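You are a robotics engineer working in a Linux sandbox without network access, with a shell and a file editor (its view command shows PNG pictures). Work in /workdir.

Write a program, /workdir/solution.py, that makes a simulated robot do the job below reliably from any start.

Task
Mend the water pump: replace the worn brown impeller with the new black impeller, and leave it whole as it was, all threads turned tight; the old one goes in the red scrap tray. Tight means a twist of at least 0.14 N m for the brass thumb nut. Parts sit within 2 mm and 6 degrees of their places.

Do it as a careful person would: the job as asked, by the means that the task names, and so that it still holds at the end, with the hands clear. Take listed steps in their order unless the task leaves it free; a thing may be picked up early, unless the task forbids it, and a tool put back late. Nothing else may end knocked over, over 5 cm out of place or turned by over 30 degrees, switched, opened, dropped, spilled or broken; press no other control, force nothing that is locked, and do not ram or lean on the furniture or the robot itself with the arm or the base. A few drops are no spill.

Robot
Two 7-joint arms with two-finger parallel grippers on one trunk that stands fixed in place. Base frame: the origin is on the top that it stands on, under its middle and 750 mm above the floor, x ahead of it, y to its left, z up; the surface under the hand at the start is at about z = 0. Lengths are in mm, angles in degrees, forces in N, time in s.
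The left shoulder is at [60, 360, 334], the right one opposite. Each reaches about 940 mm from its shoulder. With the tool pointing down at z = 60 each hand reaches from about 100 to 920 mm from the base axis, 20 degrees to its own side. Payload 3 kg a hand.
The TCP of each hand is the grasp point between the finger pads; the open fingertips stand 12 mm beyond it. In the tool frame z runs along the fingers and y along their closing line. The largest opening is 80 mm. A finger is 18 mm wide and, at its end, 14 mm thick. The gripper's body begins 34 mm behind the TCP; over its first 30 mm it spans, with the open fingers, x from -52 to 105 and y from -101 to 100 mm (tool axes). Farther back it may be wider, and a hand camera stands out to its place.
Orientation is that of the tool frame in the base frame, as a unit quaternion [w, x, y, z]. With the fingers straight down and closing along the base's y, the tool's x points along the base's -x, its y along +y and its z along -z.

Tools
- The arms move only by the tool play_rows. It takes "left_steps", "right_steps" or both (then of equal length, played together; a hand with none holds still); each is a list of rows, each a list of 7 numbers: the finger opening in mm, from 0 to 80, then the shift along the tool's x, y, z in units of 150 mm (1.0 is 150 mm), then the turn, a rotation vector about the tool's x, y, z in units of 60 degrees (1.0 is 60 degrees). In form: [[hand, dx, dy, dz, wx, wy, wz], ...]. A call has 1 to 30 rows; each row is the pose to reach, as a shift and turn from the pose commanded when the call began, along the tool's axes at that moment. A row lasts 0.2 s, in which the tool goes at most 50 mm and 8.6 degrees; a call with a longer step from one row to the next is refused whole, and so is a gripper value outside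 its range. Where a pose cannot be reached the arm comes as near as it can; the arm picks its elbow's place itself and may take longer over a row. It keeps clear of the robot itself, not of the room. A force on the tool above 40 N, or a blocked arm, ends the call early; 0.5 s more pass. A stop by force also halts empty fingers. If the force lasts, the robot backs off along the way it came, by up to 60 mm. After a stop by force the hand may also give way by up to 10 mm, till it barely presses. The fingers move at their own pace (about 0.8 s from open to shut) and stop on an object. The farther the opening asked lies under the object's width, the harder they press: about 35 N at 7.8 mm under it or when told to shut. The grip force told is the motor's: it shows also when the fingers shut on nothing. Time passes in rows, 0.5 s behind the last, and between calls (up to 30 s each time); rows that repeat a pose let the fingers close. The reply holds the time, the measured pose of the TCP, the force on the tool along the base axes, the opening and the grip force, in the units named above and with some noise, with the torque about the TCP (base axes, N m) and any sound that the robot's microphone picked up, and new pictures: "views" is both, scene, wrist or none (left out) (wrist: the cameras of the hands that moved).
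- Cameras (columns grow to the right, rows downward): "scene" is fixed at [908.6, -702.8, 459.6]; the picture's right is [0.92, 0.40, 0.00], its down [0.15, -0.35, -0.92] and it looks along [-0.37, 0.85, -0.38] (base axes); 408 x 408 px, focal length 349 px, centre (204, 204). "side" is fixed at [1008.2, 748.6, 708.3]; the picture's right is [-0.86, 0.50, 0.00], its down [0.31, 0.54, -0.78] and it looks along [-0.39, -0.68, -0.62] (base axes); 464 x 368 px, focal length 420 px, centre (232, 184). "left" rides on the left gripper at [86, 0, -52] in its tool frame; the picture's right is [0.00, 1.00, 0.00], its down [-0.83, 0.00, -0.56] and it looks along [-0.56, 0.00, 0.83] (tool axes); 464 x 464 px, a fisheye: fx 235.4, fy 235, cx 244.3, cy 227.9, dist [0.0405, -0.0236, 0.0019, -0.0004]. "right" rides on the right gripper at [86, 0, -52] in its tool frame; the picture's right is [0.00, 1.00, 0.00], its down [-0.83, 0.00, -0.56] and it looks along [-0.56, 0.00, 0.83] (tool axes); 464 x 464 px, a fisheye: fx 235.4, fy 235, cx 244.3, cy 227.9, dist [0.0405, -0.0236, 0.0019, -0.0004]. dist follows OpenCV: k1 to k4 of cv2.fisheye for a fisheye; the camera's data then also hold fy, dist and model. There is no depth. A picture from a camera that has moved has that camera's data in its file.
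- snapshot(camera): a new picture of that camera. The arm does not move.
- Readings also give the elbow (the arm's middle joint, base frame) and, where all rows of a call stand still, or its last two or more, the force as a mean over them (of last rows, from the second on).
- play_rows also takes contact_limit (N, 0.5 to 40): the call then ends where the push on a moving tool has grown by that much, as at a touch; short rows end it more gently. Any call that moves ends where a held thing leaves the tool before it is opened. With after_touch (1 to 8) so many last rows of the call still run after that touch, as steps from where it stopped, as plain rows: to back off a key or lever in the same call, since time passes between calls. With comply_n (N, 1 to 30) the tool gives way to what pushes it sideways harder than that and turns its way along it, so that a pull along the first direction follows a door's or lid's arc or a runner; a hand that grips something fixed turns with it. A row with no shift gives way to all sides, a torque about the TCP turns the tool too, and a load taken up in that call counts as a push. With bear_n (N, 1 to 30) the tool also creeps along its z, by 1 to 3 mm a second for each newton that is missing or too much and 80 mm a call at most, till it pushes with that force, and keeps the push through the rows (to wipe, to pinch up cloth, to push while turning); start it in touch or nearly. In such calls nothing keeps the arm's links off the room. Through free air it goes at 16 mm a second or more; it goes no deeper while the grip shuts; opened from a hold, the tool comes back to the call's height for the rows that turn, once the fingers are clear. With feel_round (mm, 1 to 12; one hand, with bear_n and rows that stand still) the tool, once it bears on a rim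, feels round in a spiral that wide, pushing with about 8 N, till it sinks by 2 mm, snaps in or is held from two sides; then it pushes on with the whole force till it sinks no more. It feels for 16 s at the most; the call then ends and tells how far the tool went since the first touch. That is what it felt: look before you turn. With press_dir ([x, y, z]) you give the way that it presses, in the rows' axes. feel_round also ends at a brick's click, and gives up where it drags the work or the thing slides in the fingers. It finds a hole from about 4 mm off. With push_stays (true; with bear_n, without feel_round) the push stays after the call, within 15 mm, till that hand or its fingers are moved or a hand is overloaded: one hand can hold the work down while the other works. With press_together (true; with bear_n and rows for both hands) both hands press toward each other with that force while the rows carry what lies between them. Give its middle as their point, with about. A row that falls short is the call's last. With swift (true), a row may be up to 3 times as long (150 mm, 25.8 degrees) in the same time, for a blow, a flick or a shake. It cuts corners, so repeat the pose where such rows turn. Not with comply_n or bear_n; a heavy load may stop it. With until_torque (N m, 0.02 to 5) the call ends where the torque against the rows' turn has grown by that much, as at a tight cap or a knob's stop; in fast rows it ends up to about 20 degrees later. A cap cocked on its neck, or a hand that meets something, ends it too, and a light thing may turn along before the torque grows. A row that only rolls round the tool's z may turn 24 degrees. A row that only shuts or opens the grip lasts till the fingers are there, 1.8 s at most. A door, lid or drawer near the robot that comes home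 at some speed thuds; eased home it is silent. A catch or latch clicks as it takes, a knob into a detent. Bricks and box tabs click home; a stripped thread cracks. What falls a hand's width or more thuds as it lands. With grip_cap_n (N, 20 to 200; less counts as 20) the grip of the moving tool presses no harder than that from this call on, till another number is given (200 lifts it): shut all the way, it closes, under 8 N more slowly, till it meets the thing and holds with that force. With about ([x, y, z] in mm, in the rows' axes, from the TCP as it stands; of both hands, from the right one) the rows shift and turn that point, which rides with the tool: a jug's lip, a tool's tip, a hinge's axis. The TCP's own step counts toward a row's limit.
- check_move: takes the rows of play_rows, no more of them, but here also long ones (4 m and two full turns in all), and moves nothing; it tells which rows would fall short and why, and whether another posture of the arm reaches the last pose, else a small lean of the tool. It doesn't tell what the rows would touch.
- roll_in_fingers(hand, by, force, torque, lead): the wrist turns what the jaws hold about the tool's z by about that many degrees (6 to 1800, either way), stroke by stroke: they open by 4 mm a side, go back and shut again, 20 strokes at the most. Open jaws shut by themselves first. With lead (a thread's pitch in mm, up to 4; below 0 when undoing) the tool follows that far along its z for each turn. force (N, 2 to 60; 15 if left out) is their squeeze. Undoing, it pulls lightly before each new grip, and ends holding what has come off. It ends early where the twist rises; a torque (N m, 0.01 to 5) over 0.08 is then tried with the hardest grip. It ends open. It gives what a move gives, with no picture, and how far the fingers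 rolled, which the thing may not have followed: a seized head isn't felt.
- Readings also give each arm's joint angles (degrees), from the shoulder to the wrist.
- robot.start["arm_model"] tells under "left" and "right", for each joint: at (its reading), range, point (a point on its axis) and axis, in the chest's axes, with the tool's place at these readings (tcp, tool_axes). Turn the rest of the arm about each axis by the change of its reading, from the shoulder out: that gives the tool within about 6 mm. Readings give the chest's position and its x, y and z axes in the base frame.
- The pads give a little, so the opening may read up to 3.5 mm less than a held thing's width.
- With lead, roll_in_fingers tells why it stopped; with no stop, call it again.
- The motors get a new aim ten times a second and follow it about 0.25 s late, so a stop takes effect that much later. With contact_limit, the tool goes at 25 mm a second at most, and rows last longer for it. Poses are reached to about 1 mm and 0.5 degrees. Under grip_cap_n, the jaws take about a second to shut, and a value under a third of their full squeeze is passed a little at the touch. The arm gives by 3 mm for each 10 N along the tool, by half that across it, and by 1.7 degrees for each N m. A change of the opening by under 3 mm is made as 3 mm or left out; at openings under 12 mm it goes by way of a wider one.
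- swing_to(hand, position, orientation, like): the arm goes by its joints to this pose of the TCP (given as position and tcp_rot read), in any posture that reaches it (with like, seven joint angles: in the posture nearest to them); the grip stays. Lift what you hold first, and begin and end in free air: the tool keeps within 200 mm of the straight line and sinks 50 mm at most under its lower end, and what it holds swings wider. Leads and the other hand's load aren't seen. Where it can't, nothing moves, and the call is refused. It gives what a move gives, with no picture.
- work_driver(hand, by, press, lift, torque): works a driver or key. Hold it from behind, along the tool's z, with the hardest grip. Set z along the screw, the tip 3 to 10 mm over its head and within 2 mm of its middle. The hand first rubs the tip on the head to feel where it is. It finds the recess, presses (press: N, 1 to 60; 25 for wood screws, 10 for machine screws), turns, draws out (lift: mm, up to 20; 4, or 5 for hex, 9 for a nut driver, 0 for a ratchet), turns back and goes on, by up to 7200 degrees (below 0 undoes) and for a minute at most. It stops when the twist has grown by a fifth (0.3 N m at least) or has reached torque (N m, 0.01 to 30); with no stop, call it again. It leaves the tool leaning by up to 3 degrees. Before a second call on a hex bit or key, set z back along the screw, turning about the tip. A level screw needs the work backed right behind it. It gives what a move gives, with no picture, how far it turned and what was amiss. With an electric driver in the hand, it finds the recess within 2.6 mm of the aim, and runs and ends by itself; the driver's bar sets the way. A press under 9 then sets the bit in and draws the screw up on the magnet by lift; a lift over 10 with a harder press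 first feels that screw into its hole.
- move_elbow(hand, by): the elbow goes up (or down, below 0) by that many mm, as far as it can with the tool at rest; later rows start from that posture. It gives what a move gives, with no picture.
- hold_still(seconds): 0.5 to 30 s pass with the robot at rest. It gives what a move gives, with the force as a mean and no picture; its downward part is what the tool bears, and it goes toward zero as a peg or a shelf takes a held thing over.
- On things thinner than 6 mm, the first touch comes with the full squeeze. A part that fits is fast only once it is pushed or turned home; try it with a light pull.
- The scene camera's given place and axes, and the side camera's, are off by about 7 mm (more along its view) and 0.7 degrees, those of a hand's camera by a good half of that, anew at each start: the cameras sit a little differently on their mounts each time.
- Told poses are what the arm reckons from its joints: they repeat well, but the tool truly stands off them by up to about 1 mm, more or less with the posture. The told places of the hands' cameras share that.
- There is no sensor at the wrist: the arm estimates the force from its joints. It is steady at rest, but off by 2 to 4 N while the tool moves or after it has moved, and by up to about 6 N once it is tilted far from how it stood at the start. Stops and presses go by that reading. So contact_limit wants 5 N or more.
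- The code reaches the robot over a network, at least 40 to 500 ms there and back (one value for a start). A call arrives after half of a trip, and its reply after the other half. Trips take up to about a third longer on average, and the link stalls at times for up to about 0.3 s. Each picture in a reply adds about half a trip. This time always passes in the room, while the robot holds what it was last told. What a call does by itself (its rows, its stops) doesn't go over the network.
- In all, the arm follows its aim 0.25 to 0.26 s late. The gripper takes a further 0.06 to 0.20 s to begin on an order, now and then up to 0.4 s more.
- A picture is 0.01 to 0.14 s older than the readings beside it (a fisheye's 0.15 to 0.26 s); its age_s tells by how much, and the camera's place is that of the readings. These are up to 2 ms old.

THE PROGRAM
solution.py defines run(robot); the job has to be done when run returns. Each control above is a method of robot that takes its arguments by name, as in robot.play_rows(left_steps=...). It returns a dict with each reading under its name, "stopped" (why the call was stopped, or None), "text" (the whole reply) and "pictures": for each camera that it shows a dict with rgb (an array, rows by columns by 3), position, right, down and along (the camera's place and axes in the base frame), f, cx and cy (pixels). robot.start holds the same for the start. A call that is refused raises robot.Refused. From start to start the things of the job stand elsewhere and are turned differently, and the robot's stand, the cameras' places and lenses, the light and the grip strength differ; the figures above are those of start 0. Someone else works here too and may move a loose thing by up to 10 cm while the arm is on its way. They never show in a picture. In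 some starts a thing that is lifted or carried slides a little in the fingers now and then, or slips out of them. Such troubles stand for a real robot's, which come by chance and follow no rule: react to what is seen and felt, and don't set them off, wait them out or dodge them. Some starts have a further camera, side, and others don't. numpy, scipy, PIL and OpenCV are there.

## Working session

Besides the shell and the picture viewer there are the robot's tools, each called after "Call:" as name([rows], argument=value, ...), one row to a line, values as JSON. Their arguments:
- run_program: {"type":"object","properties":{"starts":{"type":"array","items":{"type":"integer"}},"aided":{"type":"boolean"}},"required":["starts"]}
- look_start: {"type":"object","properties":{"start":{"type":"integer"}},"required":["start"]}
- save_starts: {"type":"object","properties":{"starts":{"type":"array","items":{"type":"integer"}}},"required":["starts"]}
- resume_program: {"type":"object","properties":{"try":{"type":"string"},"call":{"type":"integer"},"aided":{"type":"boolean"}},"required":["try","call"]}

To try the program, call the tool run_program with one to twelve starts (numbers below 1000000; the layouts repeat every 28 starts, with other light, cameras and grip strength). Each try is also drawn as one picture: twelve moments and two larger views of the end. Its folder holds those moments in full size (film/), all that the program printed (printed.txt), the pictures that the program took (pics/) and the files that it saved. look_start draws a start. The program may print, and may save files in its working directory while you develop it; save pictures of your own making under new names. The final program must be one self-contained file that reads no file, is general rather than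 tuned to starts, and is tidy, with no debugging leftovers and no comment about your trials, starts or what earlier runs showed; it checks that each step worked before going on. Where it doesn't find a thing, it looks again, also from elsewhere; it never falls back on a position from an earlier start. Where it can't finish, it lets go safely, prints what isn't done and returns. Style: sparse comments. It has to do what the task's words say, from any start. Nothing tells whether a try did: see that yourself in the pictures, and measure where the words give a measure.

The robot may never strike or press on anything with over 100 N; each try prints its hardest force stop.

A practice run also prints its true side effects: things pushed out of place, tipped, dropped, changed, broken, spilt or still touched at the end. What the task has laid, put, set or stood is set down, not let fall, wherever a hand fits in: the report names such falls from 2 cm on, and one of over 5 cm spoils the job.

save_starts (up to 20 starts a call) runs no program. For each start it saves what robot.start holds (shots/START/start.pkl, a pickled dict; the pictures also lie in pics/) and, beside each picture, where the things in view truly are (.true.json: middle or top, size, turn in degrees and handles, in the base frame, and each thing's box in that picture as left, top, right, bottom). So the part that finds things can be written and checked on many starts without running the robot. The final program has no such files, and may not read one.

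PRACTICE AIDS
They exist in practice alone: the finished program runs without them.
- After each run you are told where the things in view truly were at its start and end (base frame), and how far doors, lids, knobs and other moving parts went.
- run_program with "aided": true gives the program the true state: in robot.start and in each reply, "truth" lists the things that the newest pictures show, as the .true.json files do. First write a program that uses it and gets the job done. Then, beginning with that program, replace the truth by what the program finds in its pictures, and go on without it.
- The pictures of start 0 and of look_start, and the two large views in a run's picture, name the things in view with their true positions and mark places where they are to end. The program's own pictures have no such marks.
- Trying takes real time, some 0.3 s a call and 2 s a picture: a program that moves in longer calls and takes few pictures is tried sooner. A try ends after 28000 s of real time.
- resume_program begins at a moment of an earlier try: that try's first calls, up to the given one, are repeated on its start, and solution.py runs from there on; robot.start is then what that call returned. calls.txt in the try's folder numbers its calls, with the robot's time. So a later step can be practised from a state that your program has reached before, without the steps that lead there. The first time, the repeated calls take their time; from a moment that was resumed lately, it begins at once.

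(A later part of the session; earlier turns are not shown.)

Call:
run_program(starts=[355,337,340,342,344,346,349,353,358,360,361,363], aided=false)

```text
start 355: the program ran to its end; ended at 1197 s after 537 calls; force stops 0; side effects: none; picture: runs/035_start355/film.png
truly, at the start (base frame, mm): water pump base middle [552.0, 125.0, 63.0], turned 36.0 degrees; black impeller middle [653.0, -137.0, 20.0], turned -156.0 degrees; cream pump housing middle [552.0, 125.0, 59.0], turned 36.0 degrees; blue slinger ring middle [552.0, 125.0, 81.0], turned 36.0 degrees; brass thumb nut middle [488.0, 128.0, 59.0], turned 36.0 degrees; brass thumb nut middle [569.0, 187.0, 59.0], turned 36.0 degrees; brass thumb nut middle [535.0, 63.0, 59.0], turned 36.0 degrees; brass thumb nut middle [616.0, 122.0, 59.0], turned 36.0 degrees; red scrap tray top [553.0, 413.0, 4.0], turned 91.0 degrees; pump board middle [441.0, -208.0, 5.0], turned 90.0 degrees; new part board middle [655.0, -196.0, 11.0], turned 93.0 degrees; red scrap tray middle [553.0, 413.0, 15.0], turned 91.0 degrees; water pump leaflet middle [173.0, -15.0, 133.0], turned 91.0 degrees
truly, at the end (base frame, mm): water pump base middle [552.0, 124.0, 63.0], turned 35.0 degrees; black impeller middle [551.0, 124.0, 53.0], turned 35.0 degrees; cream pump housing middle [552.0, 125.0, 58.0], turned 36.0 degrees; blue slinger ring middle [552.0, 124.0, 80.0], turned 35.0 degrees; brass thumb nut middle [488.0, 128.0, 59.0], turned -69.0 degrees; brass thumb nut middle [569.0, 186.0, 59.0], turned -169.0 degrees; brass thumb nut middle [534.0, 63.0, 59.0], turned -175.0 degrees; brass thumb nut middle [616.0, 121.0, 59.0], turned 48.0 degrees; worn brown impeller middle [554.0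, 414.0, 15.0], turned -60.0 degrees; red scrap tray top [553.0, 413.0, 4.0], turned 91.0 degrees; used spark plug middle [426.0, 745.0, 45.0], turned 0.0 degrees; used spark plug middle [390.0, 745.0, 45.0], turned 0.0 degrees; red scrap tray middle [553.0, 413.0, 15.0], turned 91.0 degrees; spark plug block middle [426.0, 745.0, 15.0], turned 0.0 degrees; trolling motor tiller middle [344.0, -813.0, 56.0], turned to -35.0 degrees (shut -35.0, open 35.0)
truly, parts that move: trolling motor tiller turns from -35 (shut) to 35 (open) degrees: -35 at the start, -35 to -35 on the way, -35 at the end

start 337: the program ran to its end; ended at 1666 s after 672 calls; force stops 0; side effects: none; picture: runs/035_start337/film.png
truly, at the start (base frame, mm): water pump base middle [408.0, -4.0, 63.0], turned 73.0 degrees; black impeller middle [709.0, -316.0, 18.0], turned -79.0 degrees; cream pump housing middle [408.0, -4.0, 59.0], turned 73.0 degrees; blue slinger ring middle [408.0, -4.0, 81.0], turned 73.0 degrees; brass thumb nut middle [355.0, -40.0, 59.0], turned 73.0 degrees; brass thumb nut middle [385.0, 55.0, 59.0], turned 73.0 degrees; brass thumb nut middle [432.0, -64.0, 59.0], turned 73.0 degrees; brass thumb nut middle [461.0, 31.0, 59.0], turned 73.0 degrees; red scrap tray top [550.0, 316.0, 4.0], turned 91.0 degrees; red scrap tray middle [550.0, 316.0, 15.0], turned 91.0 degrees; new part board middle [645.0, -295.0, 11.0], turned 90.0 degrees; pump board middle [445.0, -300.0, 5.0], turned 90.0 degrees
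truly, at the end (base frame, mm): water pump base middle [407.0, -5.0, 63.0], turned 73.0 degrees; black impeller middle [408.0, -5.0, 53.0], turned -47.0 degrees; cream pump housing middle [408.0, -4.0, 59.0], turned 73.0 degrees; blue slinger ring middle [408.0, -5.0, 81.0], turned 71.0 degrees; brass thumb nut middle [533.0, -397.0, 19.0], turned -160.0 degrees; brass thumb nut middle [375.0, -366.0, 19.0], turned -89.0 degrees; brass thumb nut middle [482.0, -395.0, 19.0], turned 123.0 degrees; brass thumb nut middle [434.0, -395.0, 19.0], turned -58.0 degrees; worn brown impeller middle [554.0, 314.0, 15.0], turned 60.0 degrees; red scrap tray top [550.0, 316.0, 4.0], turned 91.0 degrees; red scrap tray middle [550.0, 316.0, 15.0], turned 91.0 degrees; pump board middle [446.0, -299.0, 5.0], turned 90.0 degrees
truly, parts that move: plug tester hood turns from 0 (shut) to 100 (open) degrees: -0 at the start, -0 to -0 on the way, -0 at the end; spark plug tester test key slides from 0 (shut) to 2 (open) mm: -0 at the start, -0 to -0 on the way, -0 at the end
The pump is not mended: could not fit the nut
Not done: fit the nut, fit the nut, fit the nut, fit the nut

start 340: the program ran to its end; ended at 1067 s after 521 calls; force stops 1, the hardest at 40 N; side effects: none; picture: runs/035_start340/film.png
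truly, at the start (base frame, mm): water pump base middle [546.0, 16.0, 63.0], turned 163.0 degrees; black impeller middle [696.0, -263.0, 20.0], turned 24.0 degrees; cream pump housing middle [546.0, 16.0, 59.0], turned 163.0 degrees; blue slinger ring middle [546.0, 16.0, 81.0], turned 163.0 degrees; brass thumb nut middle [582.0, -36.0, 59.0], turned 163.0 degrees; brass thumb nut middle [486.0, -8.0, 59.0], turned 163.0 degrees; brass thumb nut middle [605.0, 40.0, 59.0], turned 163.0 degrees; brass thumb nut middle [510.0, 69.0, 59.0], turned 163.0 degrees; red scrap tray top [542.0, 287.0, 4.0], turned 92.0 degrees; red scrap tray middle [542.0, 287.0, 15.0], turned 92.0 degrees; pump board middle [445.0, -300.0, 5.0], turned 90.0 degrees; new part board middle [645.0, -295.0, 11.0], turned 90.0 degrees
truly, at the end (base frame, mm): water pump base middle [544.0, 16.0, 63.0], turned 163.0 degrees; black impeller middle [544.0, 16.0, 53.0], turned -17.0 degrees; cream pump housing middle [545.0, 16.0, 58.0], turned 163.0 degrees; blue slinger ring middle [544.0, 16.0, 80.0], turned 163.0 degrees; brass thumb nut middle [580.0, -37.0, 59.0], turned 11.0 degrees; brass thumb nut middle [485.0, -7.0, 59.0], turned -25.0 degrees; brass thumb nut middle [604.0, 39.0, 59.0], turned 81.0 degrees; brass thumb nut middle [509.0, 69.0, 59.0], turned -108.0 degrees; worn brown impeller middle [544.0, 289.0, 15.0], turned -120.0 degrees; red scrap tray top [542.0, 287.0, 4.0], turned 92.0 degrees; used spark plug middle [426.0, 645.0, 45.0], turned 0.0 degrees; used spark plug middle [390.0, 645.0, 45.0], turned 0.0 degrees; spark plug block middle [426.0, 645.0, 15.0], turned 0.0 degrees; plug tester hood middle [182.0, 750.0, 127.0], turned to -0.0 degrees (shut 0.0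, open 100.0); invoice pad middle [480.0, 800.0, 4.0], turned 90.0 degrees; spark plug tester test key middle [266.0, 772.0, 50.0], slid to -0.0 (shut 0.0, open 2.0)
truly, parts that move: plug tester hood turns from 0 (shut) to 100 (open) degrees: -0 at the start, -0 to -0 on the way, -0 at the end; spark plug tester test key slides from 0 (shut) to 2 (open) mm: -0 at the start, -0 to -0 on the way, -0 at the end

start 342: the program ran to its end; ended at 1311 s after 561 calls; force stops 0; side effects: none; picture: runs/035_start342/film.png
truly, at the start (base frame, mm): water pump base middle [574.0, 108.0, 63.0], turned 113.0 degrees; black impeller middle [708.0, -255.0, 11.0], turned 84.0 degrees; cream pump housing middle [574.0, 108.0, 59.0], turned 113.0 degrees; blue slinger ring middle [574.0, 108.0, 81.0], turned 113.0 degrees; brass thumb nut middle [556.0, 47.0, 59.0], turned 113.0 degrees; brass thumb nut middle [518.0, 139.0, 59.0], turned 113.0 degrees; brass thumb nut middle [630.0, 78.0, 59.0], turned 113.0 degrees; brass thumb nut middle [592.0, 170.0, 59.0], turned 113.0 degrees; red scrap tray top [535.0, 394.0, 4.0], turned 91.0 degrees; red scrap tray middle [535.0, 394.0, 15.0], turned 91.0 degrees; new part board middle [660.0, -170.0, 11.0], turned 96.0 degrees; pump board middle [445.0, -200.0, 5.0], turned 90.0 degrees
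truly, at the end (base frame, mm): water pump base middle [572.0, 109.0, 63.0], turned 112.0 degrees; black impeller middle [572.0, 109.0, 53.0], turned -129.0 degrees; cream pump housing middle [572.0, 110.0, 58.0], turned 112.0 degrees; blue slinger ring middle [572.0, 109.0, 80.0], turned 109.0 degrees; brass thumb nut middle [553.0, 48.0, 59.0], turned -33.0 degrees; brass thumb nut middle [517.0, 141.0, 59.0], turned 136.0 degrees; brass thumb nut middle [628.0, 77.0, 59.0], turned 154.0 degrees; brass thumb nut middle [591.0, 170.0, 59.0], turned 171.0 degrees; worn brown impeller middle [536.0, 395.0, 15.0], turned 62.0 degrees; red scrap tray top [535.0, 394.0, 4.0], turned 91.0 degrees; used spark plug middle [426.0, 745.0, 45.0], turned 0.0 degrees; used spark plug middle [390.0, 745.0, 45.0], turned 0.0 degrees; red scrap tray middle [535.0, 394.0, 15.0], turned 91.0 degrees; spark plug block middle [426.0, 745.0, 15.0], turned 0.0 degrees; trolling motor tiller middle [344.0, -813.0, 56.0], turned to -35.0 degrees (shut -35.0, open 35.0)
truly, parts that move: trolling motor tiller turns from -35 (shut) to 35 (open) degrees: -35 at the start, -35 to -35 on the way, -35 at the end

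start 344: the program ran to its end; ended at 1241 s after 513 calls; force stops 0; side effects: none; picture: runs/035_start344/film.png
truly, at the start (base frame, mm): water pump base middle [440.0, -27.0, 63.0], turned 131.0 degrees; black impeller middle [599.0, -242.0, 18.0], turned 33.0 degrees; cream pump housing middle [440.0, -27.0, 59.0], turned 131.0 degrees; blue slinger ring middle [440.0, -27.0, 81.0], turned 131.0 degrees; brass thumb nut middle [442.0, -91.0, 59.0], turned 131.0 degrees; brass thumb nut middle [377.0, -15.0, 59.0], turned 131.0 degrees; brass thumb nut middle [503.0, -39.0, 59.0], turned 131.0 degrees; brass thumb nut middle [438.0, 37.0, 59.0], turned 131.0 degrees; red scrap tray top [560.0, 315.0, 4.0], turned 88.0 degrees; red scrap tray middle [560.0, 315.0, 15.0], turned 88.0 degrees; pump board middle [445.0, -300.0, 5.0], turned 90.0 degrees; new part board middle [652.0, -307.0, 11.0], turned 88.0 degrees
truly, at the end (base frame, mm): water pump base middle [439.0, -27.0, 63.0], turned 130.0 degrees; black impeller middle [439.0, -27.0, 53.0], turned -169.0 degrees; cream pump housing middle [439.0, -27.0, 58.0], turned 131.0 degrees; blue slinger ring middle [439.0, -27.0, 80.0], turned 121.0 degrees; brass thumb nut middle [441.0, -91.0, 59.0], turned 92.0 degrees; brass thumb nut middle [376.0, -15.0, 59.0], turned -165.0 degrees; brass thumb nut middle [502.0, -39.0, 59.0], turned -28.0 degrees; brass thumb nut middle [437.0, 37.0, 59.0], turned 9.0 degrees; worn brown impeller middle [560.0, 315.0, 15.0], turned 61.0 degrees; red scrap tray top [560.0, 315.0, 4.0], turned 88.0 degrees; used spark plug middle [426.0, 645.0, 45.0], turned 0.0 degrees; used spark plug middle [390.0, 645.0, 45.0], turned 0.0 degrees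; spark plug block middle [426.0, 645.0, 15.0], turned 0.0 degrees; plug tester hood middle [182.0, 750.0, 127.0], turned to -0.0 degrees (shut 0.0, open 100.0); invoice pad middle [480.0, 800.0, 4.0], turned 90.0 degrees; spark plug tester test key middle [266.0, 772.0, 50.0], slid to -0.0 (shut 0.0, open 2.0)
truly, parts that move: plug tester hood turns from 0 (shut) to 100 (open) degrees: -0 at the start, -0 to -0 on the way, -0 at the end; spark plug tester test key slides from 0 (shut) to 2 (open) mm: -0 at the start, -0 to -0 on the way, -0 at the end

start 346: the program ran to its end; ended at 1382 s after 610 calls; force stops 0; side effects: none; picture: runs/035_start346/film.png
truly, at the start (base frame, mm): water pump base middle [505.0, -11.0, 63.0], turned 97.0 degrees; black impeller middle [706.0, -317.0, 19.0], turned 131.0 degrees; cream pump housing middle [505.0, -11.0, 59.0], turned 97.0 degrees; blue slinger ring middle [505.0, -11.0, 81.0], turned 97.0 degrees; brass thumb nut middle [472.0, -65.0, 59.0], turned 97.0 degrees; brass thumb nut middle [459.0, 34.0, 59.0], turned 97.0 degrees; brass thumb nut middle [551.0, -55.0, 59.0], turned 97.0 degrees; brass thumb nut middle [538.0, 44.0, 59.0], turned 97.0 degrees; red scrap tray top [547.0, 266.0, 4.0], turned 90.0 degrees; red scrap tray middle [547.0, 266.0, 15.0], turned 90.0 degrees; new part board middle [645.0, -295.0, 11.0], turned 90.0 degrees; pump board middle [445.0, -300.0, 5.0], turned 90.0 degrees
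truly, at the end (base frame, mm): water pump base middle [506.0, -13.0, 63.0], turned 97.0 degrees; black impeller middle [507.0, -13.0, 53.0], turned -144.0 degrees; cream pump housing middle [507.0, -13.0, 58.0], turned 97.0 degrees; blue slinger ring middle [506.0, -13.0, 80.0], turned 102.0 degrees; brass thumb nut middle [473.0, -67.0, 59.0], turned 15.0 degrees; brass thumb nut middle [460.0, 32.0, 59.0], turned -150.0 degrees; brass thumb nut middle [552.0, -57.0, 59.0], turned -61.0 degrees; brass thumb nut middle [540.0, 42.0, 59.0], turned 106.0 degrees; worn brown impeller middle [547.0, 266.0, 15.0], turned 60.0 degrees; red scrap tray top [548.0, 266.0, 4.0], turned 90.0 degrees; used spark plug middle [426.0, 645.0, 45.0], turned 0.0 degrees; used spark plug middle [390.0, 645.0, 45.0], turned 0.0 degrees; spark plug block middle [426.0, 645.0, 15.0], turned 0.0 degrees; plug tester hood middle [182.0, 750.0, 127.0], turned to -0.0 degrees (shut 0.0, open 100.0); invoice pad middle [480.0, 800.0, 4.0], turned 90.0 degrees; spark plug tester test key middle [266.0, 772.0, 50.0], slid to -0.0 (shut 0.0, open 2.0)
truly, parts that move: plug tester hood turns from 0 (shut) to 100 (open) degrees: -0 at the start, -0 to -0 on the way, -0 at the end; spark plug tester test key slides from 0 (shut) to 2 (open) mm: -0 at the start, -0 to -0 on the way, -0 at the end

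start 349: the program ran to its end; ended at 1132 s after 567 calls; force stops 0; side effects: none; picture: runs/035_start349/film.png
truly, at the start (base frame, mm): water pump base middle [538.0, 9.0, 63.0], turned 83.0 degrees; black impeller middle [678.0, -382.0, 11.0], turned -49.0 degrees; cream pump housing middle [538.0, 9.0, 59.0], turned 83.0 degrees; blue slinger ring middle [538.0, 9.0, 81.0], turned 83.0 degrees; brass thumb nut middle [492.0, -36.0, 59.0], turned 83.0 degrees; brass thumb nut middle [504.0, 64.0, 59.0], turned 83.0 degrees; brass thumb nut middle [572.0, -45.0, 59.0], turned 83.0 degrees; brass thumb nut middle [584.0, 54.0, 59.0], turned 83.0 degrees; red scrap tray top [548.0, 264.0, 4.0], turned 89.0 degrees; red scrap tray middle [548.0, 264.0, 15.0], turned 89.0 degrees; new part board middle [654.0, -269.0, 11.0], turned 91.0 degrees
truly, at the end (base frame, mm): water pump base middle [536.0, 6.0, 63.0], turned 81.0 degrees; black impeller middle [536.0, 6.0, 53.0], turned 20.0 degrees; cream pump housing middle [537.0, 6.0, 58.0], turned 81.0 degrees; blue slinger ring middle [536.0, 6.0, 80.0], turned 81.0 degrees; brass thumb nut middle [489.0, -37.0, 59.0], turned -134.0 degrees; brass thumb nut middle [504.0, 62.0, 59.0], turned 72.0 degrees; brass thumb nut middle [568.0, -50.0, 59.0], turned 148.0 degrees; brass thumb nut middle [583.0, 49.0, 59.0], turned 160.0 degrees; worn brown impeller middle [552.0, 261.0, 15.0], turned 61.0 degrees; red scrap tray top [548.0, 264.0, 4.0], turned 89.0 degrees; used spark plug middle [426.0, 645.0, 45.0], turned 0.0 degrees; used spark plug middle [390.0, 645.0, 45.0], turned 0.0 degrees; spark plug block middle [426.0, 645.0, 15.0], turned 0.0 degrees; plug tester hood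 middle [182.0, 750.0, 127.0], turned to -0.0 degrees (shut 0.0, open 100.0); invoice pad middle [480.0, 800.0, 4.0], turned 90.0 degrees; spark plug tester test key middle [266.0, 772.0, 50.0], slid to -0.0 (shut 0.0, open 2.0)
truly, parts that move: plug tester hood turns from 0 (shut) to 100 (open) degrees: -0 at the start, -0 to -0 on the way, -0 at the end; spark plug tester test key slides from 0 (shut) to 2 (open) mm: -0 at the start, -0 to -0 on the way, -0 at the end

start 353: the program ran to its end; ended at 1273 s after 602 calls; force stops 0; side effects: none; picture: runs/035_start353/film.png
truly, at the start (base frame, mm): water pump base middle [591.0, 65.0, 63.0], turned 101.0 degrees; black impeller middle [630.0, -158.0, 19.0], turned -155.0 degrees; cream pump housing middle [591.0, 65.0, 59.0], turned 101.0 degrees; blue slinger ring middle [591.0, 65.0, 81.0], turned 101.0 degrees; brass thumb nut middle [561.0, 8.0, 59.0], turned 101.0 degrees; brass thumb nut middle [542.0, 107.0, 59.0], turned 101.0 degrees; brass thumb nut middle [640.0, 23.0, 59.0], turned 101.0 degrees; brass thumb nut middle [621.0, 122.0, 59.0], turned 101.0 degrees; red scrap tray top [549.0, 379.0, 4.0], turned 90.0 degrees; red scrap tray middle [549.0, 379.0, 15.0], turned 90.0 degrees; new part board middle [665.0, -220.0, 11.0], turned 94.0 degrees; pump board middle [445.0, -200.0, 5.0], turned 90.0 degrees
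truly, at the end (base frame, mm): water pump base middle [590.0, 63.0, 63.0], turned 100.0 degrees; black impeller middle [591.0, 63.0, 53.0], turned -141.0 degrees; cream pump housing middle [591.0, 63.0, 58.0], turned 100.0 degrees; blue slinger ring middle [590.0, 63.0, 80.0], turned 102.0 degrees; brass thumb nut middle [560.0, 7.0, 59.0], turned 112.0 degrees; brass thumb nut middle [542.0, 105.0, 59.0], turned 122.0 degrees; brass thumb nut middle [639.0, 21.0, 59.0], turned 161.0 degrees; brass thumb nut middle [621.0, 119.0, 59.0], turned 82.0 degrees; worn brown impeller middle [549.0, 379.0, 15.0], turned 60.0 degrees; red scrap tray top [549.0, 379.0, 4.0], turned 90.0 degrees; red scrap tray middle [549.0, 379.0, 15.0], turned 90.0 degrees; trolling motor tiller middle [344.0, -813.0, 56.0], turned to -35.0 degrees (shut -35.0, open 35.0)
truly, parts that move: trolling motor tiller turns from -35 (shut) to 35 (open) degrees: -35 at the start, -35 to -35 on the way, -35 at the end

start 358: the program ran to its end; ended at 1185 s after 568 calls; force stops 0; side effects: none; picture: runs/035_start358/film.png
truly, at the start (base frame, mm): water pump base middle [514.0, -11.0, 63.0], turned 38.0 degrees; black impeller middle [684.0, -308.0, 20.0], turned -165.0 degrees; cream pump housing middle [514.0, -11.0, 59.0], turned 38.0 degrees; blue slinger ring middle [514.0, -11.0, 81.0], turned 38.0 degrees; brass thumb nut middle [450.0, -11.0, 59.0], turned 38.0 degrees; brass thumb nut middle [528.0, 51.0, 59.0], turned 38.0 degrees; brass thumb nut middle [500.0, -74.0, 59.0], turned 38.0 degrees; brass thumb nut middle [578.0, -12.0, 59.0], turned 38.0 degrees; red scrap tray top [561.0, 259.0, 4.0], turned 89.0 degrees; red scrap tray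 middle [561.0, 259.0, 15.0], turned 89.0 degrees; pump board middle [445.0, -300.0, 5.0], turned 90.0 degrees; new part board middle [653.0, -340.0, 11.0], turned 91.0 degrees
truly, at the end (base frame, mm): water pump base middle [514.0, -11.0, 63.0], turned 38.0 degrees; black impeller middle [514.0, -11.0, 53.0], turned -141.0 degrees; cream pump housing middle [514.0, -11.0, 58.0], turned 39.0 degrees; blue slinger ring middle [514.0, -12.0, 80.0], turned 38.0 degrees; brass thumb nut middle [450.0, -11.0, 59.0], turned -54.0 degrees; brass thumb nut middle [528.0, 51.0, 59.0], turned -29.0 degrees; brass thumb nut middle [499.0, -74.0, 59.0], turned -71.0 degrees; brass thumb nut middle [578.0, -12.0, 59.0], turned 36.0 degrees; worn brown impeller middle [562.0, 260.0, 15.0], turned 61.0 degrees; red scrap tray top [561.0, 259.0, 4.0], turned 89.0 degrees; used spark plug middle [426.0, 645.0, 45.0], turned 0.0 degrees; used spark plug middle [390.0, 645.0, 45.0], turned 0.0 degrees; spark plug block middle [426.0, 645.0, 15.0], turned 0.0 degrees; plug tester hood middle [182.0, 750.0, 127.0], turned to -0.0 degrees (shut 0.0, open 100.0); invoice pad middle [480.0, 800.0, 4.0], turned 90.0 degrees; spark plug tester test key middle [266.0, 772.0, 50.0], slid to -0.0 (shut 0.0, open 2.0)
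truly, parts that move: plug tester hood turns from 0 (shut) to 100 (open) degrees: -0 at the start, -0 to -0 on the way, -0 at the end; spark plug tester test key slides from 0 (shut) to 2 (open) mm: -0 at the start, -0 to -0 on the way, -0 at the end

start 360: the program ran to its end; ended at 1090 s after 505 calls; force stops 0; side effects: none; picture: runs/035_start360/film.png
truly, at the start (base frame, mm): water pump base middle [558.0, -30.0, 63.0], turned 72.0 degrees; black impeller middle [657.0, -229.0, 19.0], turned -147.0 degrees; cream pump housing middle [558.0, -30.0, 59.0], turned 72.0 degrees; blue slinger ring middle [558.0, -30.0, 81.0], turned 72.0 degrees; brass thumb nut middle [504.0, -65.0, 59.0], turned 72.0 degrees; brass thumb nut middle [535.0, 30.0, 59.0], turned 72.0 degrees; brass thumb nut middle [580.0, -90.0, 59.0], turned 72.0 degrees; brass thumb nut middle [611.0, 5.0, 59.0], turned 72.0 degrees; red scrap tray top [547.0, 254.0, 4.0], turned 89.0 degrees; red scrap tray middle [547.0, 254.0, 15.0], turned 89.0 degrees; pump board middle [445.0, -300.0, 5.0], turned 90.0 degrees; new part board middle [649.0, -295.0, 11.0], turned 90.0 degrees
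truly, at the end (base frame, mm): water pump base middle [557.0, -30.0, 63.0], turned 72.0 degrees; black impeller middle [557.0, -29.0, 53.0], turned 12.0 degrees; cream pump housing middle [557.0, -29.0, 58.0], turned 72.0 degrees; blue slinger ring middle [557.0, -30.0, 80.0], turned 71.0 degrees; brass thumb nut middle [503.0, -65.0, 59.0], turned -76.0 degrees; brass thumb nut middle [534.0, 30.0, 59.0], turned 2.0 degrees; brass thumb nut middle [580.0, -89.0, 59.0], turned 137.0 degrees; brass thumb nut middle [611.0, 6.0, 59.0], turned -57.0 degrees; worn brown impeller middle [547.0, 255.0, 15.0], turned 60.0 degrees; red scrap tray top [547.0, 254.0, 4.0], turned 89.0 degrees; used spark plug middle [426.0, 645.0, 45.0], turned 0.0 degrees; used spark plug middle [390.0, 645.0, 45.0], turned 0.0 degrees; spark plug block middle [426.0, 645.0, 15.0], turned 0.0 degrees; plug tester hood middle [182.0, 750.0, 127.0], turned to -0.0 degrees (shut 0.0, open 100.0); invoice pad middle [480.0, 800.0, 4.0], turned 90.0 degrees; spark plug tester test key middle [266.0, 772.0, 50.0], slid to -0.0 (shut 0.0, open 2.0)
truly, parts that move: plug tester hood turns from 0 (shut) to 100 (open) degrees: -0 at the start, -0 to -0 on the way, -0 at the end; spark plug tester test key slides from 0 (shut) to 2 (open) mm: -0 at the start, -0 to -0 on the way, -0 at the end

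start 361: the program ran to its end; ended at 1074 s after 497 calls; force stops 0; side effects: none; picture: runs/035_start361/film.png
truly, at the start (base frame, mm): water pump base middle [507.0, 26.0, 63.0], turned 49.0 degrees; black impeller middle [712.0, -323.0, 18.0], turned -124.0 degrees; cream pump housing middle [507.0, 26.0, 59.0], turned 49.0 degrees; blue slinger ring middle [507.0, 26.0, 81.0], turned 49.0 degrees; brass thumb nut middle [444.0, 15.0, 59.0], turned 49.0 degrees; brass thumb nut middle [510.0, 90.0, 59.0], turned 49.0 degrees; brass thumb nut middle [505.0, -38.0, 59.0], turned 49.0 degrees; brass thumb nut middle [570.0, 38.0, 59.0], turned 49.0 degrees; red scrap tray top [549.0, 256.0, 4.0], turned 89.0 degrees; red scrap tray middle [549.0, 256.0, 15.0], turned 89.0 degrees; new part board middle [648.0, -322.0, 11.0], turned 91.0 degrees; pump board middle [445.0, -300.0, 5.0], turned 90.0 degrees
truly, at the end (base frame, mm): water pump base middle [507.0, 27.0, 63.0], turned 49.0 degrees; black impeller middle [507.0, 28.0, 53.0], turned -71.0 degrees; cream pump housing middle [507.0, 28.0, 58.0], turned 49.0 degrees; blue slinger ring middle [507.0, 27.0, 80.0], turned 48.0 degrees; brass thumb nut middle [444.0, 16.0, 59.0], turned 40.0 degrees; brass thumb nut middle [510.0, 91.0, 59.0], turned 23.0 degrees; brass thumb nut middle [504.0, -37.0, 59.0], turned -21.0 degrees; brass thumb nut middle [570.0, 39.0, 59.0], turned 3.0 degrees; worn brown impeller middle [552.0, 257.0, 15.0], turned 59.0 degrees; red scrap tray top [549.0, 256.0, 4.0], turned 89.0 degrees; used spark plug middle [426.0, 645.0, 45.0], turned 0.0 degrees; used spark plug middle [390.0, 645.0, 45.0], turned 0.0 degrees; spark plug block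 middle [426.0, 645.0, 15.0], turned 0.0 degrees; plug tester hood middle [182.0, 750.0, 127.0], turned to -0.0 degrees (shut 0.0, open 100.0); invoice pad middle [480.0, 800.0, 4.0], turned 90.0 degrees; spark plug tester test key middle [266.0, 772.0, 50.0], slid to -0.0 (shut 0.0, open 2.0)
truly, parts that move: plug tester hood turns from 0 (shut) to 100 (open) degrees: -0 at the start, -0 to -0 on the way, -0 at the end; spark plug tester test key slides from 0 (shut) to 2 (open) mm: -0 at the start, -0 to -0 on the way, -0 at the end

start 363: the program ran to its end; ended at 1229 s after 562 calls; force stops 1, the hardest at 40 N; side effects: none; picture: runs/035_start363/film.png
truly, at the start (base frame, mm): water pump base middle [469.0, 9.0, 63.0], turned 100.0 degrees; black impeller middle [652.0, -246.0, 18.0], turned -136.0 degrees; cream pump housing middle [469.0, 9.0, 59.0], turned 100.0 degrees; blue slinger ring middle [469.0, 9.0, 81.0], turned 100.0 degrees; brass thumb nut middle [438.0, -47.0, 59.0], turned 100.0 degrees; brass thumb nut middle [422.0, 52.0, 59.0], turned 100.0 degrees; brass thumb nut middle [517.0, -33.0, 59.0], turned 100.0 degrees; brass thumb nut middle [501.0, 65.0, 59.0], turned 100.0 degrees; red scrap tray top [536.0, 267.0, 4.0], turned 91.0 degrees; red scrap tray middle [536.0, 267.0, 15.0], turned 91.0 degrees; new part board middle [652.0, -314.0, 11.0], turned 93.0 degrees; pump board middle [445.0, -300.0, 5.0], turned 90.0 degrees
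truly, at the end (base frame, mm): water pump base middle [468.0, 7.0, 63.0], turned 99.0 degrees; black impeller middle [468.0, 7.0, 53.0], turned 38.0 degrees; cream pump housing middle [469.0, 8.0, 58.0], turned 99.0 degrees; blue slinger ring middle [468.0, 8.0, 80.0], turned 84.0 degrees; brass thumb nut middle [436.0, -48.0, 59.0], turned 170.0 degrees; brass thumb nut middle [421.0, 51.0, 59.0], turned -56.0 degrees; brass thumb nut middle [515.0, -36.0, 59.0], turned -3.0 degrees; brass thumb nut middle [500.0, 63.0, 59.0], turned 92.0 degrees; worn brown impeller middle [537.0, 267.0, 15.0], turned 60.0 degrees; red scrap tray top [536.0, 267.0, 4.0], turned 91.0 degrees; used spark plug middle [426.0, 645.0, 45.0], turned 0.0 degrees; used spark plug middle [390.0, 645.0, 45.0], turned 0.0 degrees; spark plug block middle [426.0, 645.0, 15.0], turned 0.0 degrees; plug tester hood middle [182.0, 750.0, 127.0], turned to -0.0 degrees (shut 0.0, open 100.0); invoice pad middle [480.0, 800.0, 4.0], turned 90.0 degrees; spark plug tester test key middle [266.0, 772.0, 50.0], slid to -0.0 (shut 0.0, open 2.0)
truly, parts that move: plug tester hood turns from 0 (shut) to 100 (open) degrees: -0 at the start, -0 to -0 on the way, -0 at the end; spark plug tester test key slides from 0 (shut) to 2 (open) mm: -0 at the start, -0 to -0 on the way, -0 at the end
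```

```bash
cd /workdir; cmp solution.py tmp/final_candidate2.py && echo same; wc -l solution.py; ls runs/035_start337; cat runs/035_start337/printed.txt | tail -20; wc -l runs/035_start337/calls.txt
```

```text
same
1169 solution.py
calls.txt
film
film.png
pics
printed.txt
solution.py
The pump is not mended: could not fit the nut
Not done: fit the nut, fit the nut, fit the nut, fit the nut
672 runs/035_start337/calls.txt
```

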